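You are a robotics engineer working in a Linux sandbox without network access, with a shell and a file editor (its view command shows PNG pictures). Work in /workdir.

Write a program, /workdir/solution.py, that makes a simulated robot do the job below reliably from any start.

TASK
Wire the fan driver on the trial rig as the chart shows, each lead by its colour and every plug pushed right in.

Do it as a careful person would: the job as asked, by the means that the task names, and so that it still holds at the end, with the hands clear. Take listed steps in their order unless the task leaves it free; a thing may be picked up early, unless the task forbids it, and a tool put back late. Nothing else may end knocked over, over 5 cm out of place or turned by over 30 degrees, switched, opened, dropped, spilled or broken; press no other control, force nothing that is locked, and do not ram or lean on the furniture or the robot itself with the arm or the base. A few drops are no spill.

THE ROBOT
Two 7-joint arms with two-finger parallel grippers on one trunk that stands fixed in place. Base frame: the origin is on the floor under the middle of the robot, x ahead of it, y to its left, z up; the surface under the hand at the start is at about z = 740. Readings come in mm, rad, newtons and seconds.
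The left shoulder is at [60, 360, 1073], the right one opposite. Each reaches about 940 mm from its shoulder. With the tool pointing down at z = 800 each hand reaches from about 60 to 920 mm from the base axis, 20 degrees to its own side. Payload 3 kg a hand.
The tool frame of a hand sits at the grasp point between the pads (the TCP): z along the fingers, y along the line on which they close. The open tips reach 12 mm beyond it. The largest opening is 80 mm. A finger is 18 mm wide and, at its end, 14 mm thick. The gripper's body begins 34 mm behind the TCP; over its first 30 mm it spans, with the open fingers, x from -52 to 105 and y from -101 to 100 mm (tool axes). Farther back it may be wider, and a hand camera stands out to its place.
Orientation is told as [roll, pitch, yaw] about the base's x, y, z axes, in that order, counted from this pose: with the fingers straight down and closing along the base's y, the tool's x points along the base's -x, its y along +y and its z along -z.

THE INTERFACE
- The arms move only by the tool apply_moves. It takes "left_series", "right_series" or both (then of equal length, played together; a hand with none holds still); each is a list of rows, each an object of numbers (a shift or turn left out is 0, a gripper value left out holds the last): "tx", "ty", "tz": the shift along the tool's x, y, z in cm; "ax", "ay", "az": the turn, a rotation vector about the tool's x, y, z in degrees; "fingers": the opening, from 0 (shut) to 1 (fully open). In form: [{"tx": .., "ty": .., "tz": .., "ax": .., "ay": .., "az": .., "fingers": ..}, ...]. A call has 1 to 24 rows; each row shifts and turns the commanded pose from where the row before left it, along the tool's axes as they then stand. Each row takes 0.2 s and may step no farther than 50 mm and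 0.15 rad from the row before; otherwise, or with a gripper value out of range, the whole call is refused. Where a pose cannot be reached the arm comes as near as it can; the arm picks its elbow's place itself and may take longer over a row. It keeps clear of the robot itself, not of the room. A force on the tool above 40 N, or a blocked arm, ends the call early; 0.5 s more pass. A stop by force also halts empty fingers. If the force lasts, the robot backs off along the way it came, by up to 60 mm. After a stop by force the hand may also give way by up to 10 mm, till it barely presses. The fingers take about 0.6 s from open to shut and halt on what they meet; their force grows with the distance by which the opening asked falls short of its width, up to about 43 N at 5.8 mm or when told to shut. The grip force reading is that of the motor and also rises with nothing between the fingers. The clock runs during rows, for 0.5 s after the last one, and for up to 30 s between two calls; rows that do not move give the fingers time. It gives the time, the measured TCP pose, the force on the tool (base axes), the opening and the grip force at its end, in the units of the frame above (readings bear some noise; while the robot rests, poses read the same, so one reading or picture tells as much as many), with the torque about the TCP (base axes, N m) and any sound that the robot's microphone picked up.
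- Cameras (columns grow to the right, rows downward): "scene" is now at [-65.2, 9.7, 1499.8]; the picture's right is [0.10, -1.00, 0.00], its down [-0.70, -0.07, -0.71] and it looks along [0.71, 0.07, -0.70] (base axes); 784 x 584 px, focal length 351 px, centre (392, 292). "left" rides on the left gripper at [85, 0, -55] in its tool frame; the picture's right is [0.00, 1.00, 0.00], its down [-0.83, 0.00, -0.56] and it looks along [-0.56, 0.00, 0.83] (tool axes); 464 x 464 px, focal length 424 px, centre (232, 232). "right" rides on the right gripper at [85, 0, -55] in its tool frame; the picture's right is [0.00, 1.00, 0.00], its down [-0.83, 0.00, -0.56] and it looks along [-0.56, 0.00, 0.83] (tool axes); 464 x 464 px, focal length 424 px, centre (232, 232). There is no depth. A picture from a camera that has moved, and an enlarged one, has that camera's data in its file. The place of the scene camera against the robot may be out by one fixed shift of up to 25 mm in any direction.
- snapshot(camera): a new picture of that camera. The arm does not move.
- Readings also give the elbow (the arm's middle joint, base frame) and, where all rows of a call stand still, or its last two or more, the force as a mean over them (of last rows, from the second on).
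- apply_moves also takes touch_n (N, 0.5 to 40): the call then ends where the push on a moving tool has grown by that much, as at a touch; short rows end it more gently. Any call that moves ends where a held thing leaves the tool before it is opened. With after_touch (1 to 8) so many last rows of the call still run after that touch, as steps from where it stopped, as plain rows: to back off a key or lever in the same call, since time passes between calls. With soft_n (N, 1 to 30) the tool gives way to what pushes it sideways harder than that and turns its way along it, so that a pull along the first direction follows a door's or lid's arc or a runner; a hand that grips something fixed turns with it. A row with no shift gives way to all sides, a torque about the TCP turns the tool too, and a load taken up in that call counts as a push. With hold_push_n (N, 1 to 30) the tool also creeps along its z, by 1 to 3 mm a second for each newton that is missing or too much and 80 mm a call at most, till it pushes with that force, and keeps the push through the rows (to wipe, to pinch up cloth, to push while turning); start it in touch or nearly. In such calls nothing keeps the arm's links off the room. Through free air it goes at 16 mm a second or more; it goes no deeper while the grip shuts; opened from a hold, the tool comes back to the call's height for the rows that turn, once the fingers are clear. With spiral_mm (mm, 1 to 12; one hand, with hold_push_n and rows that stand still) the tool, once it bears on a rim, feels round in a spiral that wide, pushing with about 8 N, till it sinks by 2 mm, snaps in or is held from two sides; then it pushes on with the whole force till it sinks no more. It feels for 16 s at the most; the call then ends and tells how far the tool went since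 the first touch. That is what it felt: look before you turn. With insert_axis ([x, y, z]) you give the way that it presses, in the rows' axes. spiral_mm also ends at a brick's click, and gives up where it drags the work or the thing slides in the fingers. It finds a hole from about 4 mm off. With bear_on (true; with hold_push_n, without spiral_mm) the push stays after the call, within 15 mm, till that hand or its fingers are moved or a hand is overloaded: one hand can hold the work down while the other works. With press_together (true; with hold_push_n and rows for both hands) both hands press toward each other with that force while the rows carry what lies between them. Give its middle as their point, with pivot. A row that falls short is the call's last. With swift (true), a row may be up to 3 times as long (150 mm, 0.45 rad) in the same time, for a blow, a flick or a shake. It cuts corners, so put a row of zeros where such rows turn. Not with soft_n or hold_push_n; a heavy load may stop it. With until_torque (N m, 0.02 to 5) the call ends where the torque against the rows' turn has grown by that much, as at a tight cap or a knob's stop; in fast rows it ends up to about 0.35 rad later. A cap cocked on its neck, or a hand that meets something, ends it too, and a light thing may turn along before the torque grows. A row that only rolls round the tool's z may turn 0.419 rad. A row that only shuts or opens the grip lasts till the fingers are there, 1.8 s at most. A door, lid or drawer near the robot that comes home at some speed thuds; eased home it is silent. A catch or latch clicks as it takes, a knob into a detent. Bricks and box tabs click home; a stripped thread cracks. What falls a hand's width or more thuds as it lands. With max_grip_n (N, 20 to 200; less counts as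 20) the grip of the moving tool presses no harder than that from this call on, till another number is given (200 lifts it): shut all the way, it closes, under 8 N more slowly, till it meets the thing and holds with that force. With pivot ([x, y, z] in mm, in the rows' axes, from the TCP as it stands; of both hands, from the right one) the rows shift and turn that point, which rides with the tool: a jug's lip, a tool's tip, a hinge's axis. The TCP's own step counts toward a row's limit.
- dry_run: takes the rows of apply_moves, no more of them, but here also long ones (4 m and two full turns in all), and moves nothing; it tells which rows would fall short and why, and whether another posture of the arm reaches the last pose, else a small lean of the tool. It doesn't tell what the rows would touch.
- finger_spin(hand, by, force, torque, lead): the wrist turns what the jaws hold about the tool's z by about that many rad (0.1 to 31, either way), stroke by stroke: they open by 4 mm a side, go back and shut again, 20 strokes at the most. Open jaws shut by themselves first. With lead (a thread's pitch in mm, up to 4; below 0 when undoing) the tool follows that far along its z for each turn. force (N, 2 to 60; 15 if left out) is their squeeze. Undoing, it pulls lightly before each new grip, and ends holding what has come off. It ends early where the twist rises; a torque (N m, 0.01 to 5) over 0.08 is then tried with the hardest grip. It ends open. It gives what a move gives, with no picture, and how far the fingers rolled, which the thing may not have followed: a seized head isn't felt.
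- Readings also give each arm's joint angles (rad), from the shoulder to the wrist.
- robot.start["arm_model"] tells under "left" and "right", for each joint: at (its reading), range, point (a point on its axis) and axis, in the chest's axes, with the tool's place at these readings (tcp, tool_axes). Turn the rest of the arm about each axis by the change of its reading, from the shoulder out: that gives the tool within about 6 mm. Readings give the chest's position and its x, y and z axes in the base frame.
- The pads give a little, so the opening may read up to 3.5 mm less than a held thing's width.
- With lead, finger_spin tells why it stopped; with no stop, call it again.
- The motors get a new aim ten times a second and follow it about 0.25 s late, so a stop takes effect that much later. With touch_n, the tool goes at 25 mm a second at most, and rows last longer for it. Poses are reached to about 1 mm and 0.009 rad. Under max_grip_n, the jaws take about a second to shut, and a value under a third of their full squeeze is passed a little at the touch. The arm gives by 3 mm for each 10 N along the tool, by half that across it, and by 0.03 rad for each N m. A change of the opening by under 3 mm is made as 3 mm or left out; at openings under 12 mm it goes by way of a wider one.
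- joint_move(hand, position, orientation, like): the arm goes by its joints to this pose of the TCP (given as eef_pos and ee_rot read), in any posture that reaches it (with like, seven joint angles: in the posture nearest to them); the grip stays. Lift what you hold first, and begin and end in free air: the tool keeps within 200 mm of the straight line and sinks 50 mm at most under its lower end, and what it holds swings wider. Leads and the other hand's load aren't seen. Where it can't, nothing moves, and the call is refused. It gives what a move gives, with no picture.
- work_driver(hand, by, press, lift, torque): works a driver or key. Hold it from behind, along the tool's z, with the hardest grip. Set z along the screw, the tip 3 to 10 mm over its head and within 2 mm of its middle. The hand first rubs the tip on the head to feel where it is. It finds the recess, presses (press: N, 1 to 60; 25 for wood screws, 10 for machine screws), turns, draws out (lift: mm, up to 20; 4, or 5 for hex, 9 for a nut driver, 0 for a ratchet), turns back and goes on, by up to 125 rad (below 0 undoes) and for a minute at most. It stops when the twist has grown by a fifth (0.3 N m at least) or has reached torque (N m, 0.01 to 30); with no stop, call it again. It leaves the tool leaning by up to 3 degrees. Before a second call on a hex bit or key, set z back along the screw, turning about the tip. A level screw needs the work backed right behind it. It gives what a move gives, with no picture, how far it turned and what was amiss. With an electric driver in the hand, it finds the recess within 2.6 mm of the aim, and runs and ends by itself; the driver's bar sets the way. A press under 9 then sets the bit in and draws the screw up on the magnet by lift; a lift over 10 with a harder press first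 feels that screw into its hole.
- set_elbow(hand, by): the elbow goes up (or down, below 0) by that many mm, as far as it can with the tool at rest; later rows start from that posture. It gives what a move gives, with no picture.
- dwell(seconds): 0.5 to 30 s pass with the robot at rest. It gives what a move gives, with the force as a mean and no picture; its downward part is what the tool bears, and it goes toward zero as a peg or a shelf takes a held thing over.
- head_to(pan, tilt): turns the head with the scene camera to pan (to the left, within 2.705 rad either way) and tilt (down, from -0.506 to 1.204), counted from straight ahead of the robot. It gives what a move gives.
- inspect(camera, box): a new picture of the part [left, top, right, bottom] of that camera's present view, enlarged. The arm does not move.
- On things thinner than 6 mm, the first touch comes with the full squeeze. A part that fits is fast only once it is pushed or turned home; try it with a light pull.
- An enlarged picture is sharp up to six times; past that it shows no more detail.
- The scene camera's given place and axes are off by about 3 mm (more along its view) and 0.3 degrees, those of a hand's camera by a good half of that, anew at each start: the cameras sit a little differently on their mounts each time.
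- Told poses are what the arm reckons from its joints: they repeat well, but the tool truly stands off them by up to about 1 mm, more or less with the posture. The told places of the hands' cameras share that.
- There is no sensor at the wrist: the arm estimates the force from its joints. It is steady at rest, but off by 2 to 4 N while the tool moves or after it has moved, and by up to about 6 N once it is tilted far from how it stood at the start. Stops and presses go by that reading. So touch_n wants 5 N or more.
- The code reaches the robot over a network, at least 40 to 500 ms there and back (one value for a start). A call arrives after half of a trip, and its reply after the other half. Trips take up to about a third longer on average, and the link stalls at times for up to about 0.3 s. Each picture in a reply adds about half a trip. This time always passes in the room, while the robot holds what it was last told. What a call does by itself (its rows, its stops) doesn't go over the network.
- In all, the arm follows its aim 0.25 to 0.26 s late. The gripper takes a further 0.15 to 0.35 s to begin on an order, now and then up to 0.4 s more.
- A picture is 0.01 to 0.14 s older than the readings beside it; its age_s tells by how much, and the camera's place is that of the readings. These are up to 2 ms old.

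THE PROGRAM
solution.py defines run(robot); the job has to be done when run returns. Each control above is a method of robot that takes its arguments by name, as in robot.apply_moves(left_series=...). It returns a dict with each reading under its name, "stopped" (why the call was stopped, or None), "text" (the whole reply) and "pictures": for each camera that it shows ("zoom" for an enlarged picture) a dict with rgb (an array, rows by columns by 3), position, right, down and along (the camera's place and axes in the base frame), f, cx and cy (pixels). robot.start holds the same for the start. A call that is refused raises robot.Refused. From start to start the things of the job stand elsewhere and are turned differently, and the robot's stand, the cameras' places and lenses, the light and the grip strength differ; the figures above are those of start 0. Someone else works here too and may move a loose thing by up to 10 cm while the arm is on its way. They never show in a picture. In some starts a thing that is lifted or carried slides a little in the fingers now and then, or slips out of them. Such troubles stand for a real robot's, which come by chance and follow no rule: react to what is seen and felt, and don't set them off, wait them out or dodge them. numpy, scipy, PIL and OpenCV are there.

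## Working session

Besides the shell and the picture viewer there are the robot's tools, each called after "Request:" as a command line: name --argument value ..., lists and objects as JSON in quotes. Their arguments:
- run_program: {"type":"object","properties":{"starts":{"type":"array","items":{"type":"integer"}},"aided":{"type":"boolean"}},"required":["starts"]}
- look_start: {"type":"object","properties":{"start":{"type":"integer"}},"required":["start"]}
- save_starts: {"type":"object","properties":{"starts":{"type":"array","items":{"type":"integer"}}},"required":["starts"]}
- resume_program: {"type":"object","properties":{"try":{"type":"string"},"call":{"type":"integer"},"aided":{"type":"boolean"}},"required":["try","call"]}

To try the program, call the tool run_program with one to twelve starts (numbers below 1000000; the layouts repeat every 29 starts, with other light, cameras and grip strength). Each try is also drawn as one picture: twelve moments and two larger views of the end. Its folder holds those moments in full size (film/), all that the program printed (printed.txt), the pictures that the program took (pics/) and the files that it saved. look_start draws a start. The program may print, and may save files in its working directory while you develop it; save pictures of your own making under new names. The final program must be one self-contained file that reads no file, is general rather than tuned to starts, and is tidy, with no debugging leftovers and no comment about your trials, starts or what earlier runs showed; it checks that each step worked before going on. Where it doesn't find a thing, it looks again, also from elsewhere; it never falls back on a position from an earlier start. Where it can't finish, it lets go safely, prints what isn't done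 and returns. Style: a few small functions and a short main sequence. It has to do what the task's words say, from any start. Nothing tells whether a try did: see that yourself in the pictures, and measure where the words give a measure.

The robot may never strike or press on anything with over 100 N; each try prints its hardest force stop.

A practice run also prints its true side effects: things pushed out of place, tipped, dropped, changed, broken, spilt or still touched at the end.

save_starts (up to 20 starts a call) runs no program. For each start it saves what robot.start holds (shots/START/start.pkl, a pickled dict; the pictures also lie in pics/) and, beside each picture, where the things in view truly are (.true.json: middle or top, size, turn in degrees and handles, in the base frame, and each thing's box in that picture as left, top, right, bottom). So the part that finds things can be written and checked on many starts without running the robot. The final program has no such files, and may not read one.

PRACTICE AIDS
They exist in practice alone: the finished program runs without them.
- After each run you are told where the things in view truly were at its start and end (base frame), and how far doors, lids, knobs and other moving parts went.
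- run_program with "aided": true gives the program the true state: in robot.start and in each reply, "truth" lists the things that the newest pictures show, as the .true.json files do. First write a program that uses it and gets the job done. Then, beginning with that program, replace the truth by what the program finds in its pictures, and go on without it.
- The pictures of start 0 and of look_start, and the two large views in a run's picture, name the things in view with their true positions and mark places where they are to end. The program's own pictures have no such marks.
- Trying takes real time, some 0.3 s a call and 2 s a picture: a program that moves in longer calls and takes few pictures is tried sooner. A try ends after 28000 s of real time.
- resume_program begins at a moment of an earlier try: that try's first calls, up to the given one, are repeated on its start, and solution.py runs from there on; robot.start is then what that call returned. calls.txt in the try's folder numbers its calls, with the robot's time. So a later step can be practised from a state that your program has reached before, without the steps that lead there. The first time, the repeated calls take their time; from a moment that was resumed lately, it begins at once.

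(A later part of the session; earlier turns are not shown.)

```bash
cd /workdir; cat dev/core.py
```

```text
"""Wires the fan driver on the trial rig: four coloured leads, eight plugs, as the chart shows.

Lengths are in mm and angles in degrees. Places are given in the rig's frame: x runs into
its front (0 on the face), y to the left from the driver's middle, z up from the floor.
Poses are 4 x 4 matrices; a plug's x axis runs from its boot to its pin.
"""
from collections import Counter, namedtuple
from contextlib import suppress
from itertools import permutations, product

import cv2
import numpy as np
from numpy.linalg import inv, norm
from scipy.ndimage import map_coordinates
from scipy.optimize import minimize
from scipy.spatial.transform import Rotation

BENCH_Z, BENCH_FRONT = 740.0, -305.0
LYING_Z, TRAVEL_Z = BENCH_Z + 7, BENCH_Z + 98
SOCKETS = np.array([[0, y, BENCH_Z + 34] for y in (304, 184.4, 81, 27, -27, -81, -189.7, -309.5)])
BARREL_RADIUS, HALF_BARREL = 7.0, 13.0
HUES = {'red': (-22, 22), 'yellow': (25, 70), 'green': (90, 160), 'blue': (200, 246)}
PARK = {'left': (450, 490, 1060), 'right': (450, -490, 1060)}
FROM_ABOVE = np.array([[0, -1, 0], [-1, 0, 0], [0, 0, -1.0]]).T
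FROM_FRONT = np.array([[0, -1, 0], [0, 0, -1], [1, 0, 0.0]]).T
FINGER_BOX = [112, 224, 352, 464]

Plug = namedtuple('Plug', 'colour pose')
Grip = namedtuple('Grip', 'pose opening gap force')
Bench = namedtuple('Bench', 'loose fitted cables')
Job = namedtuple('Job', 'kind hand plug grip socket')


# ---------------------------------------------------------------- geometry

def pose(place, yaw=0.0, pitch=0.0):
    matrix = np.eye(4)
    matrix[:3, :3] = Rotation.from_euler('ZY', [yaw, pitch], degrees=True).as_matrix()
    matrix[:3, 3] = place
    return matrix


def tool_pose(place, yaw=0.0, tilt=20.0):
    """The fingers point down, leaning forward by tilt."""
    return pose(place, yaw, -tilt) @ np.diag([-1.0, 1, -1, 1])


def apply(matrix, points):
    return np.asarray(points) @ matrix[:3, :3].T + matrix[:3, 3]


def yaw_of(matrix):
    return np.degrees(np.arctan2(matrix[1, 0], matrix[0, 0]))


def pitch_of(matrix):
    return -np.degrees(np.arcsin(matrix[2, 0]))


def apart(one, other):
    return norm(one[:3, 3] - other[:3, 3])


def raised(tool):
    return pose([0, 0, TRAVEL_Z - tool[2, 3]]) @ tool


def backed(tool, by):
    return tool @ pose([0, 0, -by])


def seat(socket):
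    """The pose of a plug that is pushed right into the socket at this place."""
    return pose(socket - [HALF_BARREL, 0, 0])


def meet(origins, rays):
    """The point nearest to all lines, and how far it is off the worst of them."""
    across = [np.eye(3) - np.outer(ray, ray) / (ray @ ray) for ray in rays]
    point = np.linalg.solve(sum(across), sum(a @ o for a, o in zip(across, origins)))
    return point, max(norm(a @ (point - o)) for a, o in zip(across, origins))


# A plug goes in held by the sides of its barrel. If it slides in that grip, it is pressed home
# with a finger on each side of its boot. Where the side grip has no room, the plug is first laid
# down somewhere better. For that it is taken from straight above, clear of leads on the bench; by
# its pin, if a lead lies over it; or, close to the rig, by the two ends of its barrel or askew.
SIDE_GRIP = Grip(tool_pose([-6.5, 0, 8.5]), 25, (11.5, 14.5), 200)
BOOT_GRIP = Grip(tool_pose([-31, 0, 7]), 25, (7, 11), 200)
TOP_GRIPS = [Grip(tool_pose([0, 0, 9.5], side, 0), 22, (11.5, 15), 30) for side in (0, 180)]
PIN_GRIPS = [Grip(tool_pose([24, 0, 9], side, 0), 16, (0.8, 15), 30) for side in (0, 180)]
END_GRIPS = [Grip(tool_pose([0, 0, 0], side + skew, tilt) @ pose([-3, 0, -14]), 36 + abs(skew) / 4,
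                  (23, 46), 20)
             for skew in (0, 8, -8, 16, -16, 24, -24) for tilt in (20, 28) for side in (90, -90)]
SKEW_GRIPS = [Grip(tool_pose([0, 0, 0], side + skew, tilt) @ pose([back, 0, -10]), 26 + abs(skew) / 2.5,
                   (11, 36), 30)
              for skew in (0, 15, -15, 30, -30, 45, -45, 60, -60) for back in (-1, 7) for tilt in (20, 28)
              for side in (0, 180)]


# ---------------------------------------------------------------- the robot

class View:
    """A picture with its pinhole camera; a flattened one also has a scale in px per mm."""

    def __init__(self, rgb, position, axes, f, centre, scale=None):
        self.rgb, self.position, self.axes = rgb, position, axes
        self.f, self.centre, self.scale = f, centre, scale

    def project(self, points):
        local = (np.asarray(points) - self.position) @ self.axes
        return self.centre + self.f * local[..., :2] / np.maximum(local[..., 2:], 1e-3)

    def ray(self, pixels):
        return (np.asarray(pixels) - self.centre) / self.f @ self.axes[:, :2].T + self.axes[:, 2]

    def point(self, pixels):
        return self.position + self.ray(pixels) * self.f / self.scale


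class Robot:
    """The robot's controls and readings in the rig's frame."""

    def __init__(self, robot):
        self.robot, self.reply = robot, robot.start
        self.frame, self.scene = np.eye(4), None
        self.shifts = {camera: np.zeros(3) for camera in ('scene', *PARK)}
        self.aims, self.postures = {hand: self.tool(hand) for hand in PARK}, {}

    def tool(self, hand):
        tool = pose(self.reply[hand + '_eef_pos'])
        tool[:3, :3] = Rotation.from_euler('xyz', self.reply[hand + '_ee_rot']).as_matrix()
        return inv(self.frame) @ tool @ tool_pose([0, 0, 0], tilt=0)

    def aim(self, hand):
        return inv(self.frame) @ self.aims[hand]

    def force(self, hand):
        return self.reply[hand + '_wrist_force'] @ self.frame[:3, :3]

    def holds(self, hand, grip):
        return grip.gap[0] < self.reply[hand + '_finger_gap'] < grip.gap[1]

    def rows(self, hand, goals, step, turn):
        rows, start = [], self.aim(hand)
        for goal in goals:
            change = inv(start) @ goal
            spin = Rotation.from_matrix(change[:3, :3]).as_rotvec(degrees=True)
            count = int(max(norm(change[:3, 3]) / step, norm(spin) / turn)) + 1
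            for k in range(count):
                shift = Rotation.from_rotvec(-spin * k / count, degrees=True).apply(change[:3, 3])
                values = np.r_[shift / 10, spin] / count
                rows.append(dict(zip(('tx', 'ty', 'tz', 'ax', 'ay', 'az'), values.tolist())))
            start = goal
        return rows

    def move(self, hand, *goals, step=45, opening=None, **options):
        """Goes through the poses in straight lines; False if it was stopped or fell short."""
        rows = self.rows(hand, goals, step, 8)
        if opening is not None:
            rows[0]['fingers'] = opening / 80
        for k in range(0, len(rows), 24):
            self.reply = self.robot.apply_moves(**{hand + '_series': rows[k:k + 24]}, **options)
            if self.reply['stopped']:
                break
        short = apart(self.tool(hand), goals[-1]) > 5 + 0.5 * norm(self.force(hand))
        failed = bool(self.reply['stopped']) or short
        self.aims[hand] = self.frame @ (self.tool(hand) if failed else goals[-1])
        return not failed

    def nudge(self, hand, shift, **options):
        return self.move(hand, pose(shift) @ self.aim(hand), **options)

    def settle(self):
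        self.reply = self.robot.dwell(seconds=0.5)

    def true_up(self, hand, goal):
        """Goes on to a pose close by, making up for the arm's lag behind its aim."""
        self.settle()
        self.nudge(hand, goal[:3, 3] - self.tool(hand)[:3, 3])

    def reaches(self, hand, *goals):
        rows = self.rows(hand, goals, 250, 45)
        return 'fall short' not in self.robot.dry_run(**{hand + '_series': rows})['text']

    def fingers(self, hand, opening, **options):
        rows = [{'fingers': opening / 80}]
        self.reply = self.robot.apply_moves(**{hand + '_series': rows}, **options)
        if self.reply['stopped']:
            self.aims[hand] = self.frame @ self.tool(hand)

    def park(self, hand):
        """Takes the hand, and an elbow that has wandered, out of the scene camera's way."""
        arrived = self.move(hand, inv(self.frame) @ tool_pose(PARK[hand], tilt=0))
        now = self.reply[hand + '_elbow'], self.reply[hand + '_joint angles']
        elbow, joints = self.postures.setdefault(hand, now)
        if not arrived or norm(np.subtract(now[0], elbow)) > 60:
            with suppress(self.robot.Refused):
                self.reply = self.robot.joint_move(hand=hand, position=list(PARK[hand]),
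                                                   orientation=[0, 0, 0], like=list(joints))
                self.aims[hand] = self.frame @ self.tool(hand)

    def look(self, camera, box=None):
        if camera != 'scene':
            self.settle()
        if box is None:
            picture = self.robot.snapshot(camera=camera)['pictures'][camera]
        else:
            picture = self.robot.inspect(camera=camera, box=box)['pictures']['zoom']
        position = picture['position'] + self.shifts[camera]
        axes = np.array([picture['right'], picture['down'], picture['along']]).T
        return View(picture['rgb'], apply(inv(self.frame), position), self.frame[:3, :3].T @ axes,
                    picture['f'], np.array([picture['cx'], picture['cy']]) - 0.5)

    def turn_head(self, pan, tilt):
        self.reply = self.robot.head_to(pan=pan, tilt=tilt)
        self.scene = self.look('scene'), self.frame

    def zoom(self, xs, ys, zs):
        """An enlarged scene picture of that block of space."""
        view, frame = self.scene
        corners = [(x, y, z) for x in xs for y in ys for z in zs]
        pixels = view.project(apply(inv(frame) @ self.frame, corners) - self.shifts['scene'])
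        pixels = np.clip(pixels, 0, view.rgb.shape[1::-1])
        return self.look('scene', [int(v) for v in (*pixels.min(0), *pixels.max(0))])

    def bench_views(self):
        return [self.zoom((-330, 50), (y - 225, y + 225), (BENCH_Z,)) for y in (-420, 0, 420)]


# ---------------------------------------------------------------- pictures

def flatten(views, middle, axes, size, scale):
    """Joins pictures from one place into a true-to-scale one of the plane through middle."""
    offset = (np.asarray(middle) - views[0].position) @ axes
    shape = np.multiply(size, scale).astype(int)
    flat = View(np.zeros((*shape[::-1], 3), np.uint8), views[0].position, axes, offset[2] * scale,
                shape / 2 - offset[:2] * scale, scale)
    points, best = flat.point(np.dstack(np.meshgrid(*map(np.arange, shape)))), 0
    for view in views:
        pixels = view.project(points).astype(np.float32)
        margin = np.minimum(pixels, np.subtract(view.rgb.shape[1::-1], 1) - pixels).min(2)
        flat.rgb[margin > best] = cv2.remap(view.rgb, pixels, None, cv2.INTER_LINEAR)[margin > best]
        best = np.maximum(best, margin)
    return flat


def blur(image, sigma):
    return cv2.GaussianBlur(image.astype(np.float32), (0, 0), sigma)


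def sample(image, pixels):
    return map_coordinates(image, [pixels[..., 1], pixels[..., 0]], order=1)


def colour_maps(rgb):
    """How surely, from 0 to 1, each pixel has each lead's colour."""
    hue, saturation, value = cv2.split(cv2.cvtColor(blur(rgb, 0.7) / 255, cv2.COLOR_RGB2HSV))
    strength = np.interp(saturation, [0.2, 0.37, 0.47, 0.65], [0, 0.7, 0.7, 1])
    strength *= np.clip(saturation * value / 0.08 - 0.5, 0, 1)
    return {colour: strength * ((hue - low) % 360 < high - low) for colour, (low, high) in HUES.items()}


def colour_masks(rgb):
    return {colour: strength > 0.62 for colour, strength in colour_maps(rgb).items()}


def uncovered(strength, flat):
    """A map of one colour, filled in where another lead lies across it."""
    size = int(5 * flat.scale) * 2 + 1
    disc = cv2.getStructuringElement(cv2.MORPH_ELLIPSE, (size, size))
    others = blur(sum(colour_masks(flat.rgb).values()) * (strength == 0), 1.5 * flat.scale) > 0.2
    return np.where(others, cv2.morphologyEx(strength, cv2.MORPH_CLOSE, disc), strength)


def find_holes(flat, least):
    """Dark holes in light rings: their places on the flattened plane, the clearest first."""
    grey = np.log(blur(flat.rgb.mean(2), 0.5 * flat.scale + 0.3) + 25)
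    around = [cv2.warpAffine(grey, np.c_[np.eye(2), 4.6 * flat.scale * np.r_[np.cos(a), np.sin(a)]],
                             grey.shape[::-1]) for a in np.arange(8) * np.pi / 4]
    depth = np.min(around, 0) - grey
    count, labels = cv2.connectedComponents((depth > least).astype(np.uint8))
    holes = []
    for label in range(1, count):
        rows, columns = np.nonzero(labels == label)
        weights = depth[rows, columns] - least
        holes.append((weights.sum(), flat.point(weights @ np.c_[columns, rows] / weights.sum())))
    return [place for _, place in sorted(holes, key=lambda hole: -hole[0])]


def find_sockets(flat):
    """The eight holes that are spaced like the rig's sockets, or None."""
    holes = np.array(find_holes(flat, 0.12))
    length = SOCKETS[0, 1] - SOCKETS[-1, 1]
    best, sockets = 25, None
    for left, right in permutations(holes, 2):
        if left[1] > right[1] and abs(norm(left - right) / length - 1) < 0.06:
            expected = right + np.outer(SOCKETS[:, 1] - SOCKETS[-1, 1], left - right) / length
            misses = norm(expected[:, None] - holes, axis=2)
            if np.minimum(misses.min(1), 8).sum() < best:
                best = np.minimum(misses.min(1), 8).sum()
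                sockets = np.where(misses.min(1)[:, None] < 4, holes[misses.argmin(1)], expected)
    return sockets


def read_wiring(view):
    """The colours of the eight wires where they leave the chart's boxes, from left to right."""
    flat = flatten([view], (180, 0, BENCH_Z + 230), FROM_FRONT, (900, 360), 1)
    labels = sum(k * mask for k, mask in enumerate(colour_masks(flat.rgb).values(), 1))
    votes = Counter()
    for slope in np.arange(-0.3, 0.3, 0.02):
        shear = np.array([[1, 0, 0], [slope, 1, -450 * slope]])
        for row in cv2.warpAffine(labels.astype(np.uint8), shear, (900, 360), flags=cv2.INTER_NEAREST):
            edges = np.flatnonzero(np.diff(row, prepend=0, append=0))
            wires = [row[a] for a, b in zip(edges, edges[1:]) if row[a] and 2 <= b - a <= 10]
            for k in range(len(wires) - 7):
                if sorted(wires[k:k + 8]) == [1, 1, 2, 2, 3, 3, 4, 4]:
                    votes[tuple(list(HUES)[wire - 1] for wire in wires[k:k + 8])] += 1
    ranked = votes.most_common(2) + [(None, 0)] * 2
    return ranked[0][0] if ranked[0][1] >= 2 * ranked[1][1] + 10 else None


def match(view, mask, plug_pose):
    """How well a plug in this pose explains the mask: up to 1 for its outline, 0.3 for its boot."""
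    turn = np.arange(16) * np.pi / 8
    rims = [np.c_[np.full(16, x), BARREL_RADIUS * np.cos(turn), BARREL_RADIUS * np.sin(turn)]
            for x in (-HALF_BARREL, HALF_BARREL)]
    hull = cv2.convexHull(view.project(apply(plug_pose, np.vstack(rims))).astype(np.float32))[:, 0]
    hull = np.vstack([hull, hull[:1]])
< truncated lines 331-476 >
...(views, Plug(colour, home), 2)], home, (0, 1))
        if score > 0.75 and abs(found[1, 3] - home[1, 3]) < 3 and apart(found, home) < 10:
            fitted[k] = Plug(colour, found)
    return fitted


def looks_at_bench(robot):
    """Pictures of the bench: from the scene camera, then, as long as asked for, from the hands."""
    yield robot.bench_views()
    for hand, side in (('left', 1), ('right', -1)):
        views = []
        for y in (480, 280, 80):
            robot.move(hand, tool_pose([-110, side * y, BENCH_Z + 280], tilt=-15))
            views.append([robot.look(hand)])
        robot.park(hand)
        yield from views


def survey(robot, wiring):
    """Where all plugs and leads are."""
    fitted, plugs, cables = {}, [], {}
    for views in looks_at_bench(robot):
        fitted = fitted_plugs(views, wiring) | fitted
        found, points = find_leads(flatten(views, (-150, 0, LYING_Z), FROM_ABOVE, (1260, 340), 1))
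        for new in found:
            if all(apart(new.pose, old.pose) > 20 for old in plugs if old.colour == new.colour):
                plugs.append(new)
        cables = cables or points
        wanted = Counter(colour for k, colour in enumerate(wiring) if k not in fitted)
        loose = [p for colour in HUES for p in [p for p in plugs if p.colour == colour][:wanted[colour]]]
        if len(loose) + len(fitted) == len(wiring):
            break
    return Bench(loose, fitted, cables)


# ---------------------------------------------------------------- planning

def clearance(tool, opening, balls):
    """The least distance between the hand and obstacles given as rows of x, y, z, radius."""
    half = opening / 2
    parts = np.array([[(-21, 0, -100), (21, 101, -34)],             # body
                      [(-52, 0, -80), (-20, 22, -41)],              # block
                      [(70, 0, -74), (106, 17, -44)],               # camera
                      [(-10, half, -34), (10, half + 24, -14)],     # knuckles
                      [(-9, half, -14), (9, half + 14, 12)]])       # finger ends
    local = apply(inv(tool), balls[:, :3])[:, None]
    local[..., 1] = abs(local[..., 1])
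    outside = np.maximum(parts[:, 0] - local, local - parts[:, 1])
    distance = norm(np.maximum(outside, 0), axis=2) + np.minimum(outside.max(2), 0)
    return (distance.min(1) - balls[:, 3]).min(initial=99)


def rig_balls():
    """The rig's front, its top and the taller parts behind the front."""
    profile = [(0, z) for z in range(10, 74, 7)] + [(10, 73)] + [(20, z) for z in range(73, 120, 7)]
    return np.array([(x, y, BENCH_Z + z, 0) for x, z in profile for y in range(-360, 361, 8)], float)


def plug_balls(plugs):
    balls = np.array([(-20, 0, 0, 4), (-7, 0, 0, 8), (0, 0, 0, 8), (7, 0, 0, 8), (18, 0, 0, 3)], float)
    return np.vstack([balls[:0]] + [np.c_[apply(plug.pose, balls[:, :3]), balls[:, 3]] for plug in plugs])


def hard_things(bench, plug):
    others = [other for other in (*bench.loose, *bench.fitted.values()) if other is not plug]
    return np.vstack([rig_balls(), plug_balls(others)])


def lead_gap(bench, plug, back, front, side):
    """How far other leads keep from a rectangle on the bench, given in the plug's axes."""
    points = np.vstack([points for colour, points in bench.cables.items() if colour != plug.colour])
    x, y, _ = apply(inv(plug.pose), points).T
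    return np.max([back - x, x - front, abs(y) - side], axis=0).min(initial=99)


def finger_room(bench, plug):
    return lead_gap(bench, plug, -16, 0, 24)


def is_covered(bench, plug):
    return lead_gap(bench, plug, -24, 10, 2.5) < 0


def other_end(bench, plug):
    return next((other for other in (*bench.loose, *bench.fitted.values())
                 if other.colour == plug.colour and other is not plug), plug)


def socket_for(bench, plug, wiring):
    """A lead's left plug goes into its left socket."""
    free = [k for k, colour in enumerate(wiring) if colour == plug.colour and k not in bench.fitted]
    return free[0] if plug.pose[1, 3] > other_end(bench, plug).pose[1, 3] else free[-1]


def hands_for(y):
    return ('left', 'right') if y > 0 else ('right', 'left')


def shortfall(plug):
    """How far a plug in its socket stands out from being home."""
    return -HALF_BARREL - plug.pose[0, 3]


def is_home(bench, socket):
    return socket in bench.fitted and shortfall(bench.fitted[socket]) < 1.7


def insertion(robot, kind, plug, socket):
    """The job of getting this plug home in the socket, if a hand can do it."""
    grip = BOOT_GRIP if kind == 'press' else SIDE_GRIP
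    take, put = plug.pose @ grip.pose, seat(SOCKETS[socket]) @ grip.pose
    for hand in hands_for(apply(robot.frame @ plug.pose, [100, 0, 0])[1]):
        if robot.reaches(hand, raised(take), take, raised(put), pose([12, 0, 0]) @ put):
            return Job(kind, hand, plug, grip, socket)
    return None


def relocation(robot, bench, plug, skip):
    """The job of laying this plug elsewhere, if a hand can do it; skip varies the grip."""
    hard, jobs = hard_things(bench, plug), []
    for grip in (PIN_GRIPS if is_covered(bench, plug) else TOP_GRIPS) + END_GRIPS + SKEW_GRIPS:
        take = plug.pose @ grip.pose
        if abs(yaw_of(take @ tool_pose([0, 0, 0], tilt=0))) < 115 and clearance(take, grip.opening, hard) > 2:
            hand = next((hand for hand in hands_for(apply(robot.frame, take[:3, 3])[1])
                         if robot.reaches(hand, raised(take), take)), None)
            jobs += [Job('move', hand, plug, grip, None)] if hand else []
        if len(jobs) > skip:
            break
    return jobs[-1] if jobs else None


def choices_for(bench, plug, socket, tries):
    """What can be done with a loose plug, as pairs of cost and kind. Plugs too near the rig are
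    moved first; inner ones go in before outer ones, and no lead is to come down on a plug."""
    take, far_end = plug.pose @ SIDE_GRIP.pose, other_end(bench, plug).pose
    inserts, moves = tries[socket, 'insert'], tries[socket, 'move']
    drag = max(0, apart(seat(SOCKETS[socket]), far_end) - apart(plug.pose, far_end))
    cost = abs(plug.pose[1, 3]) + drag + 600 * is_covered(bench, plug)
    if clearance(take, SIDE_GRIP.opening, rig_balls()) < 4:
        return [(cost + 400 * moves - 800, 'move')]
    if clearance(take, SIDE_GRIP.opening, hard_things(bench, plug)) < 2:
        return [(cost + 400 * moves + 200, 'move')]
    buried = sum(abs(other.pose[1, 3] - SOCKETS[socket, 1]) < 75 and other.pose[0, 3] > -250
                 for other in bench.loose if other.colour != plug.colour)
    tangled = finger_room(bench, plug) < 1 or is_covered(bench, plug)
    return [(cost + 300 * inserts + 400 * min(buried, 1) + 1100 * tangled, 'insert'),
            (cost + 400 * moves - 200 * inserts + (200 if tangled else 800), 'move')]


def next_job(robot, bench, wiring, tries):
    """The cheapest job that a hand can do. A plug that is in, but not home, is pressed again, and if
    that does not help, pulled and put in anew."""
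    choices = []
    for socket, plug in bench.fitted.items():
        if not is_home(bench, socket) and tries[socket, 'press'] < 3:
            jammed = shortfall(plug) > 2.5 and tries[socket, 'press'] > tries[socket, 'pull']
            choices.append((-9000, 'pull' if jammed else 'press', plug, socket))
    for plug in bench.loose:
        socket = socket_for(bench, plug, wiring)
        choices += [(cost, kind, plug, socket) for cost, kind in choices_for(bench, plug, socket, tries)]
    for _, kind, plug, socket in sorted(choices, key=lambda choice: choice[0]):
        job = (relocation(robot, bench, plug, tries[socket, kind] % 4) if kind == 'move'
               else insertion(robot, kind, plug, socket))
        if job:
            tries[socket, kind] += 1
            return job
    return None


def free_spots(bench, plug):
    """Places to lay the plug down where it can be taken by its sides, the best first."""
    far_end, hard, spots = other_end(bench, plug).pose, hard_things(bench, plug), []
    span = apart(plug.pose, far_end)
    for x in np.arange(-125, BENCH_FRONT + 45, -12):
        for y in plug.pose[1, 3] + np.arange(-180, 181, 15):
            spot = pose([x, y, LYING_Z], 85 if y > far_end[1, 3] else -85)
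            tail = apply(spot, [(-length, 0, 0) for length in range(40, 141, 20)])
            room = min(finger_room(bench, Plug(plug.colour, spot)) - 4,
                       norm(hard[:, None, :3] - tail, axis=2).min() - 20,
                       clearance(spot @ SIDE_GRIP.pose, SIDE_GRIP.opening, hard) - 5, 12)
            stretch = apart(spot, far_end) - span
            cost = 0.6 * apart(spot, plug.pose) + 4 * max(stretch + 10, 0) + 0.3 * abs(stretch) - 10 * room
            spots.append((cost + 300 * (abs(y) > 520), spot))
    return [spot for _, spot in sorted(spots, key=lambda spot: spot[0])]


# ---------------------------------------------------------------- handling

def look_closely(robot, job):
    """Measures the plug, which its lead may tip onto its pin, from the hand that is to take it;
    None if it is no longer there."""
    hand, plug, grip = job.hand, job.plug, job.grip
    if not robot.move(hand, raised(plug.pose @ grip.pose), opening=grip.opening):
        return None
    seen = [seen_from_above([robot.look(hand)], plug, 3)]
    fits = [fit_plug(seen, plug.pose @ pose([0, 0, pitch / 5], 0, pitch), (0, 1, 3))
            for pitch in ((0, 8, 16) if job.kind == 'insert' else (0,))]
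    found, score = max(fits, key=lambda fit: fit[1] - 0.007 * pitch_of(fit[0]))
    return found if score > 0.65 and apart(found, plug.pose) < 15 else None


def take(robot, job, plug_pose):
    """Comes down on the plug and closes the hand; True if it holds the plug."""
    hand, grip, goal = job.hand, job.grip, plug_pose @ job.grip.pose
    if clearance(goal, grip.opening, rig_balls()) < -3:
        return False
    robot.move(hand, backed(goal, 55))
    robot.move(hand, goal, step=4, touch_n=8)
    if apart(robot.tool(hand), goal) > 6:
        return False
    robot.fingers(hand, 0, max_grip_n=grip.force)
    return robot.holds(hand, grip)


def let_go(robot, job):
    """Opens the hand and draws it far back along the fingers, so that any lead slips off them."""
    robot.fingers(job.hand, job.grip.opening)
    robot.move(job.hand, backed(robot.tool(job.hand), 190), step=25)


def lift(robot, job):
    if job.kind == 'pull' and not robot.nudge(job.hand, [-25, 0, 0], step=2):
        return False
    clear = backed(robot.tool(job.hand), 40)
    return robot.move(job.hand, clear, raised(clear), step=15) and robot.holds(job.hand, job.grip)


def lay_down(robot, job, bench):
    hand, grip = job.hand, job.grip
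    for spot in (*free_spots(bench, job.plug)[:30], job.plug.pose):
        goal = spot @ grip.pose
        if robot.holds(hand, grip) and robot.reaches(hand, raised(goal), goal):
            if robot.move(hand, raised(goal), pose([0, 0, 20]) @ goal, step=20):
                robot.move(hand, pose([0, 0, 1]) @ goal, step=3, touch_n=8)
            return


def push(robot, hand, limit):
    """Pushes straight in, up to x = limit at most. A side load would jam the pin, so the hand gives
    way to it, and wiggles where the plug sticks. Tells whether the plug clicked, and whether it
    gave way to a light push, as a pin does that has found its hole."""
    rest, force, clicked, stuck, light = robot.force(hand), np.zeros(3), False, 0, []
    while stuck < 10 and robot.tool(hand)[0, 3] < limit:
        shift = np.clip([(28 + force[0]) / 3.2, *0.25 * force[1:]], [-1, -1, -1], [3, 1, 1])
        shift[1:] *= force[0] < -7
        if force[0] < -23:
            shift[1:] += 1.5 * np.array([np.sin(2.4 * stuck), np.cos(2.4 * stuck)])
            stuck += 1
        if not robot.nudge(hand, shift):
            break
        force = robot.force(hand) - rest
        if clicked and force[0] < -17:
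            break
        clicked = clicked or 'snap' in str(robot.reply.get('heard'))
        light += [robot.tool(hand)[0, 3]] if -19 < force[0] < -4 else []
    robot.nudge(hand, [robot.tool(hand)[0, 3] + 1 - robot.aim(hand)[0, 3], 0, 0], step=4)
    return clicked, np.ptp(light or [0]) > 1.5


def press(robot, hand, plug_pose):
    """Pushes on the back of the barrel of a plug that stands in its socket."""
    goal = plug_pose @ BOOT_GRIP.pose
    robot.fingers(hand, BOOT_GRIP.opening)
    if robot.move(hand, goal, step=5, touch_n=10):
        robot.true_up(hand, goal)
        robot.fingers(hand, np.mean(BOOT_GRIP.gap))
        push(robot, hand, goal[0, 3] + 20)


def plug_in(robot, job):
    """Measures the socket and the plug in the hand, lines them up and pushes the plug home."""
    hand = job.hand
    for _ in range(2):
        sighted = sight_socket(robot, hand, SOCKETS[job.socket], 12, FINGER_BOX)
        if sighted is None or not robot.holds(hand, job.grip):
            return False
        place, view = sighted
        tool = robot.tool(hand)
        guesses = [tool @ inv(job.grip.pose) @ pose([0, 0, z], 0, pitch)
                   for z in (-2, 1) for pitch in (-8, 0, 8)]
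        held, score = best_fit([seen_in_hand(view, job.plug.colour)], guesses, (1, 2, 4))
        goal = seat(place) @ inv(held) @ tool
        if score < 0.7 or abs(pitch_of(held)) > 12 or clearance(goal, 13, rig_balls()) < -2:
            return False
        robot.move(hand, pose([-26, 0, 0]) @ goal, step=15)
        for distance in (21, 16):
            robot.true_up(hand, pose([-distance, 0, 0]) @ goal)
        clicked, entered = push(robot, hand, goal[0, 3] + 4)
        if entered and not clicked:
            press(robot, hand, seat(np.array([place[0] - 4, robot.tool(hand)[1, 3], place[2]])))
        if entered or clicked:
            return True
        robot.move(hand, pose([-35, 0, 0]) @ goal, step=10)
    return False


def do_job(robot, job, bench):
    found = look_closely(robot, job)
    if found is None:
        return
    if job.kind == 'press':
        robot.move(job.hand, backed(found @ job.grip.pose, 25))
        press(robot, job.hand, found)
    elif take(robot, job, found) and lift(robot, job):
        if job.kind == 'move' or not plug_in(robot, job):
            lay_down(robot, job, bench)
    let_go(robot, job)


def run(robot):
    robot = Robot(robot)
    for hand in PARK:
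        robot.park(hand)
    if not locate_rig(robot):
        print('Not done: the trial rig was not found.')
        return
    wiring = read_chart(robot)
    if wiring is None:
        print('Not done: the chart could not be read.')
        return
    tries = Counter()
    bench = survey(robot, wiring)
    while sum(tries.values()) < 40 and (job := next_job(robot, bench, wiring, tries)):
        do_job(robot, job, bench)
        robot.park(job.hand)
        bench = survey(robot, wiring)
    for k, colour in enumerate(wiring):
        if not is_home(bench, k):
            print(f'Not done: the {colour} plug is not home in socket {k + 1} from the left.')
```

```bash
cd /workdir; cat dev/hooks.py; cat dev/lg.sh dev/lc.sh; ls; ls runs 2>/dev/null | tail -30
```

```text
# ======== development hooks (not part of the final program)
import pickle as _pk, time as _tm, traceback as _tb
np.set_printoptions(precision=1, suppress=True, linewidth=220)
_S = dict(robot=None, log=[], pics=[], truth={}, calls=0)
def _L(*a):
    r = _S['robot']
    _S['log'].append('%6.1f c%-4d ' % (r.reply['clock'] if r else 0, _S['calls']) + ' '.join(str(x) for x in a))
def _P(m):
    if m is None: return 'None'
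    return '(%.1f %.1f %.1f y%.0f p%.1f)' % (*m[:3, 3], yaw_of(m), np.degrees(-np.arcsin(m[2, 0])))
class _Spy:
    def __init__(s, r): s.r = r; s.start = r.start; s.Refused = r.Refused
    def __getattr__(s, n):
        def f(**k):
            out = getattr(s.r, n)(**k); _S['calls'] += 1
            if n == 'dry_run':
                if 'fall short' in out['text']: _L('   dry', list(k)[0], out['text'][:150].replace('\n', ' '))
            elif out.get('stopped') or out.get('heard'):
                _L('   !!', n, 'heard', out.get('heard'), 'stop', str(out.get('stopped'))[:140])
            if out.get('truth'): _S['truth'] = out['truth']
            return out
        return f
def _wrap(name, after=None, before=None):
    f = globals()[name]
    def g(*a, **k):
        if before: before(*a, **k)
        out = f(*a, **k)
        if after: after(out, *a, **k)
        return out
    globals()[name] = g
_init = Robot.__init__
def _i(s, r): _init(s, r); _S['robot'] = s
Robot.__init__ = _i
_look = Robot.look
def _lk(s, camera, box=None):
    v = _look(s, camera, box)
    _S['pics'].append(dict(call=_S['calls'], camera=camera, box=box, view={k: x for k, x in v.__dict__.items() if k != 'rgb'}, tool={h: s.tool(h) for h in PARK},
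                           tag=_S.get('tag'), frame=s.frame, truth=_S['truth']))
    return v
Robot.look = _lk
_move = Robot.move
def _mv(s, hand, *goals, **k):
    ok = _move(s, hand, *goals, **k)
    T = s.tool(hand); e = T[:3, 3] - goals[-1][:3, 3]
    a = np.degrees(Rotation.from_matrix(T[:3, :3].T @ goals[-1][:3, :3]).magnitude())
    if _S.get('push'): _S['push'].append('%.1f/%.0f,%.0f,%.0f' % (T[0, 3], *(s.force(hand) * [-1, 1, 1])) + ('*' if s.reply.get('heard') else ''))
    elif norm(e) > 2.5 or a > 2 or norm(s.force(hand)) > 7: _L('   off', hand, e, 'ang %.1f' % a, 'F', s.force(hand))
    return ok
Robot.move = _mv
def _true(colour, near):
    r = _S['robot']; ps = [t for t in _S['truth'] if t['name'] == colour + ' plug']
    if not ps: return ''
    c = apply(inv(r.frame), [t['centre'] for t in ps]); k = norm(c - near[:3, 3], axis=1).argmin()
    return 'true %s t%s' % (c[k], ps[k]['tilt'])
def _G(j):
    if j.kind != 'move': return ' ' + j.kind
    for n in ('TOP', 'PIN', 'END', 'SKEW'):
        for k, g in enumerate(globals()[n + '_GRIPS']):
            if g is j.grip: return ' %s%d' % (n, k)
def _surv(b, robot, wiring):
    _S['pics'][-1]['bench'] = dict(loose=[tuple(p) for p in b.loose], fitted={k: tuple(p) for k, p in b.fitted.items()})
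    _L('SURVEY', ' '.join('%s%s' % (p.colour[0], '(%.0f %.0f y%.0f)' % (*p.pose[:2, 3], yaw_of(p.pose))) for p in b.loose), '| in', ' '.join('%d:%.1f,%.1f' % (k, *(p.pose[:2, 3] - seat(SOCKETS[k])[:2, 3])) for k, p in b.fitted.items()))
_wrap('survey', _surv, lambda *a: _S.update(tag='survey'))
_wrap('locate_rig', lambda o, r: _L('RIG', o, _P(r.frame), 'shift', r.shifts['scene']), lambda *a: _S.update(tag='rig'))
_wrap('read_chart', lambda o, r: _L('CHART', o), lambda *a: _S.update(tag='chart'))
_wrap('next_job', lambda j, r, b, *a: _L('JOB', j and (j.hand, j.plug.colour, _P(j.plug.pose), 'socket', j.socket, _G(j), 'room %.0f' % finger_room(b, j.plug) + ' COVERED' * bool(is_covered(b, j.plug)))))
_wrap('look_closely', lambda o, r, j: _L('  close', _P(o), _true(j.plug.colour, j.plug.pose)), lambda r, j: _S.update(tag='close ' + j.plug.colour))
_wrap('take', lambda o, r, j, p: _L('  take', o, 'gap', r.reply[j.hand + '_finger_gap'], 'z %.1f' % r.tool(j.hand)[2, 3]))
_wrap('lift', lambda o, r, j: _L('  lift', o, 'gap', r.reply[j.hand + '_finger_gap']))
_wrap('lay_down', lambda o, r, j, b: _L('  laid', _P(r.tool(j.hand) @ inv(j.grip.pose)), 'gap', r.reply[j.hand + '_finger_gap']))
_wrap('sight_socket', lambda o, r, h, s, *a: _L('  sight', o and o[0] - s))
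_wrap('plug_in', lambda o, r, j: _L('  plug_in', o), lambda r, j: _S.update(tag='in ' + j.plug.colour, job=j))
def _fit(o, seen, guess, free):
    if len(seen) == 2: _L('  fit2', _P(o[0]), 'score %.2f' % o[1])
_wrap('fit_plug', _fit)
def _bf(o, seen, guesses, free):
    if tuple(free) == (1, 2, 4):
        j = _S['job']; _L('  held', _P(j.grip.pose @ inv(_S['robot'].tool(j.hand)) @ o[0]), 'score %.2f' % o[1], _true(j.plug.colour, o[0]), 'vs', o[0][:3, 3])
_wrap('best_fit', _bf)
def _pa(o, r, h, l):
    _L('  push', tuple(map(bool, o)), ' '.join(_S['push']), 'end', r.tool(h)[:3, 3]); _S['push'] = None
_wrap('press', None, lambda *a: _L('  PRESS'))
_wrap('push', _pa, lambda r, h, l: _S.update(push=[str(r.tool(h)[:3, 3])]))
_run = run
def run(robot):
    t = _tm.time()
    try: _run(_Spy(robot))
    except Exception: _L(_tb.format_exc()); print(_tb.format_exc()[-600:])
    open('log.txt', 'w').write('\n'.join(_S['log']) + '\n')
    _pk.dump(_S['pics'], open('pics.pkl', 'wb'))
    n = lambda w: sum(w in l for l in _S['log'])
    print('jobs', n('JOB') - 1, 'laid', n('  laid'), 'takefail', n('take False'), 'press', n('PRESS'), 'noclick', n('push (False'), 'pins', n(' PIN'), 'pulls', n(' pull'), 'closefail', n('close None'), 'infail', n('plug_in False'), 'stops', sum('!!' in l and 'stop None' not in l for l in _S['log']), 'clock', round(_S['robot'].reply['clock']), 'real', round(_tm.time() - t))
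#!/bin/sh
# compact log view
grep -v -e ' dry ' -e 'fit2' -e 'heard snap stop None' -e 'plug_in True' -e 'lift True' /workdir/runs/$1/log.txt | sed -e "s/np.float64//g; s/'//g; s/, elbow.*//; s/, grip, (-5.0.*//; s/  */ /g; s/ p-0.0)/)/g; s/ p0.0)/)/g; s/ 747.0 y/ y/g" | cut -c1-${2:-200}
#!/bin/sh
# very compact log: lc.sh RUN FROMCALL TOCALL [width]
sh /workdir/dev/lg.sh $1 400 | awk -v a=$2 -v b=$3 '{c=substr($2,2)+0} c>=a && c<=b' | grep -v -e ' off ' -e sight -e 'push (True' | sed -E 's/^ *[0-9.]+ //; s/(push \(False, \w+\)) (\[[^]]*\]).* end/\1 \2 .. end/; s/the force on the tool changed by as much as was asked.*/touch/; s/the force on the tool passed its limit at ([0-9]+ N).*/LIMIT \1/; s/apply_moves heard None stop stopped in//; s/, grip, \(-6.5 0.0 8.5 y0 p-20.0\)//; s/, socket,//; s/\| in .*//' | awk '/ close \(|take True/ && !/COVERED/ {next} {print}' | cut -c1-${4:-150}
dev
pics
runs
shots
solution.py
start0
013_start1
013_start15
013_start3
013_start6
014_start1
014_start10
014_start15
014_start6
015_start6
016_start1
017_start1
017_start10
017_start11
017_start12
017_start15
017_start6
018_start10
019_start13
019_start14
019_start16
019_start17
019_start18
019_start19
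019_start20
019_start21
019_start22
019_start23
019_start24
019_start25
020_start22
```

```bash
cd /workdir; sed -n 322,480p dev/core.py
```

```text
def match(view, mask, plug_pose):
    """How well a plug in this pose explains the mask: up to 1 for its outline, 0.3 for its boot."""
    turn = np.arange(16) * np.pi / 8
    rims = [np.c_[np.full(16, x), BARREL_RADIUS * np.cos(turn), BARREL_RADIUS * np.sin(turn)]
            for x in (-HALF_BARREL, HALF_BARREL)]
    hull = cv2.convexHull(view.project(apply(plug_pose, np.vstack(rims))).astype(np.float32))[:, 0]
    hull = np.vstack([hull, hull[:1]])
    along = np.r_[0, np.cumsum(norm(np.diff(hull, axis=0), axis=1))]
    outline = np.c_[tuple(np.interp(np.arange(64) / 64 * along[-1], along, c) for c in hull.T)]
    outward = np.multiply.outer([0.03, 0.07, 0.13, 0.22, 0.35], outline - outline.mean(0))
    boot = view.project(apply(plug_pose, [(x, y, 0) for x in (-17, -20, -23) for y in (-2, 2)]))
    contrast = sample(mask, outline - outward) - sample(mask, outline + outward)
    return contrast.mean() + 0.3 * sample(mask, boot).mean()


def fit_plug(seen, guess, free):
    """Fits the free ones of x, y, z, yaw and pitch to (view, map) pairs: the pose, its match."""
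    def posed(values):
        change = np.zeros(5)
        change[list(free)] = values
        return pose(guess[:3, 3] + change[:3], *([yaw_of(guess), pitch_of(guess)] + 3 * change[3:]))

    def misfit(values):
        return -np.mean([match(view, mask, posed(values)) for view, mask in seen])

    values = np.zeros(len(free))
    for size in (2.5, 0.8):
        simplex = values + size * np.eye(len(free) + 1, len(free), -1)
        values = minimize(misfit, values, method='Nelder-Mead',
                          options=dict(initial_simplex=simplex, xatol=0.05, fatol=1e-3)).x
    return posed(values), -misfit(values)


def best_fit(seen, guesses, free):
    return max((fit_plug(seen, guess, free) for guess in guesses), key=lambda fit: fit[1])


def find_leads(flat):
    """Loose plugs, the clearest first, and each lead's points in a picture of the bench top."""
    plugs, cables = [], {}
    pixels = np.dstack(np.meshgrid(*map(np.arange, flat.rgb.shape[1::-1])))
    x = flat.point(pixels)[..., 0]
    square = np.ones((int(34 * flat.scale) | 1,) * 2, np.uint8)
    for colour, mask in colour_masks(flat.rgb).items():
        wide = cv2.dilate(cv2.morphologyEx(mask.astype(np.uint8), cv2.MORPH_OPEN, square), square)
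        mask = mask & (x < -2) & (x > BENCH_FRONT) & (wide == 0)
        cables[colour] = flat.point(pixels[mask][::3])
        mask = uncovered(mask.astype(np.uint8), flat)
        density, seen = blur(mask, 5 * flat.scale), [(flat, blur(mask, 0.6 * flat.scale))]
        for _ in range(4):
            _, peak, _, pixel = cv2.minMaxLoc(density)
            if peak < 0.55:
                break
            guesses = sorted((pose(flat.point(pixel), yaw) for yaw in range(0, 360, 20)),
                             key=lambda guess: -match(*seen[0], guess))
            opposite = guesses[0] @ pose([0, 0, 0], 180)
            found, score = best_fit(seen, (*guesses[:2], opposite), (0, 1, 3))
            if score > 0.65:
                plugs.append((score, Plug(colour, found)))
            cv2.circle(density, pixel, int(25 * flat.scale), 0, -1)
    return [plug for _, plug in sorted(plugs, key=lambda found: -found[0])], cables


def seen_from_above(views, plug, scale):
    """The plug's surroundings with a map of the most vivid part of its colour there."""
    flat = flatten(views, plug.pose[:3, 3], FROM_ABOVE, (100, 100), scale)
    chroma = np.ptp(blur(flat.rgb, 0.7), axis=2) * (colour_maps(flat.rgb)[plug.colour] > 0)
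    vivid = np.clip(chroma / max(np.percentile(chroma, 98.5), 30) / 0.3 - 1.1, 0, 1)
    return flat, blur(uncovered(vivid, flat), scale / 2)


def seen_in_hand(view, colour):
    """The view with its map of that colour, closed over the dark reflections on a barrel."""
    strength = colour_maps(view.rgb)[colour]
    closed = cv2.morphologyEx(strength, cv2.MORPH_CLOSE, np.ones((55, 1)))
    return view, blur(np.where(blur(view.rgb.min(2), 1.5) < 110, closed, strength), 2.5)


# ---------------------------------------------------------------- finding things

def lines_to_holes(view, socket, within):
    """Lines of sight to the two clearest holes near a socket that no lead hides in part."""
    flat = flatten([view], socket, FROM_FRONT, (2 * within + 20,) * 2, 4)
    leads = blur(sum(colour_masks(flat.rgb).values()), 0.7 * flat.scale)
    ring = 5 * np.array([(0, np.cos(a), np.sin(a)) for a in np.arange(12) * np.pi / 6])
    return [(view.position, hole - view.position) for hole in find_holes(flat, 0.25)[:2]
            if sample(leads, flat.project(hole + ring)).max() < 0.5]


def sight_socket(robot, hand, socket, within, box=None):
    """Looks at a socket from both sides: its place and the last picture, or None."""
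    earlier = []
    for count, side in enumerate((28, -28, 44, -44, 14, -14)):
        if not robot.move(hand, tool_pose([-46 - within, socket[1] + side, TRAVEL_Z]), step=30):
            return None
        view = robot.look(hand, box)
        lines = lines_to_holes(view, socket, within)
        for new, old in product(lines, earlier):
            place, miss = meet(*zip(new, old))
            if (miss < 0.7 and norm(new[0] - old[0]) > 25 and norm(place - socket) < within
                    and abs(place[2] - socket[2]) < within / 10 + count):
                return place, view
        earlier += lines
    return None


def locate_rig(robot):
    """Finds the rig with the scene camera, then exactly with the hands, and trues up the cameras."""
    for pan, ahead in ((0, 860), (0.25, 860), (-0.25, 860), (0, 660), (0, 1000)):
        robot.frame = pose([ahead, 400 * pan, 0])
        robot.turn_head(pan, 0.85)
        flat = flatten(robot.bench_views(), (-140, 0, SOCKETS[0, 2]), FROM_ABOVE, (1260, 340), 1)
        rough = find_sockets(flat)
        if rough is None:
            continue
        rough, camera = apply(robot.frame, rough), apply(robot.frame, flat.position)
        along = np.polyfit(SOCKETS[:, 1], rough, 1)[0]
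        yaw = np.degrees(np.arctan2(-along[0], along[1]))
        robot.frame = pose(rough.mean(0), yaw) @ pose(-SOCKETS.mean(0))
        offsets = []
        for hand, socket in (('left', SOCKETS[0]), ('right', SOCKETS[-1])):
            sighted = sight_socket(robot, hand, socket, 55)
            offsets += [sighted[0] - socket] if sighted else []
            robot.park(hand)
        if len(offsets) == 2 and norm((offsets[0] - offsets[1])[:2]) < 16:
            robot.frame = robot.frame @ pose(np.mean(offsets, 0) * [1, 1, 0])
            robot.shifts = {hand: offset * [0, 0, -1] for hand, offset in zip(PARK, offsets)}
            robot.shifts['scene'] = meet(apply(robot.frame, SOCKETS), rough - camera)[0] - camera
            return True
    return False


def read_chart(robot):
    """The colour that each socket takes, from left to right, or None."""
    for y in (0, 120, -120):
        wiring = read_wiring(robot.zoom((180,), (y - 330, y + 330), (BENCH_Z + 70, BENCH_Z + 380)))
        if wiring:
            return wiring
    for hand, y in (('left', 60), ('right', -60)):
        robot.move(hand, tool_pose([-170, y, BENCH_Z + 330], tilt=40))
        wiring = read_wiring(robot.look(hand))
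        robot.park(hand)
        if wiring:
            return wiring
    return None


def fitted_plugs(views, wiring):
    """The plugs that stand in their sockets, by socket number."""
    fitted = {}
    for k, colour in enumerate(wiring):
        home = seat(SOCKETS[k])
        found, score = fit_plug([seen_from_above(views, Plug(colour, home), 2)], home, (0, 1))
        if score > 0.75 and abs(found[1, 3] - home[1, 3]) < 3 and apart(found, home) < 10:
            fitted[k] = Plug(colour, found)
    return fitted
```

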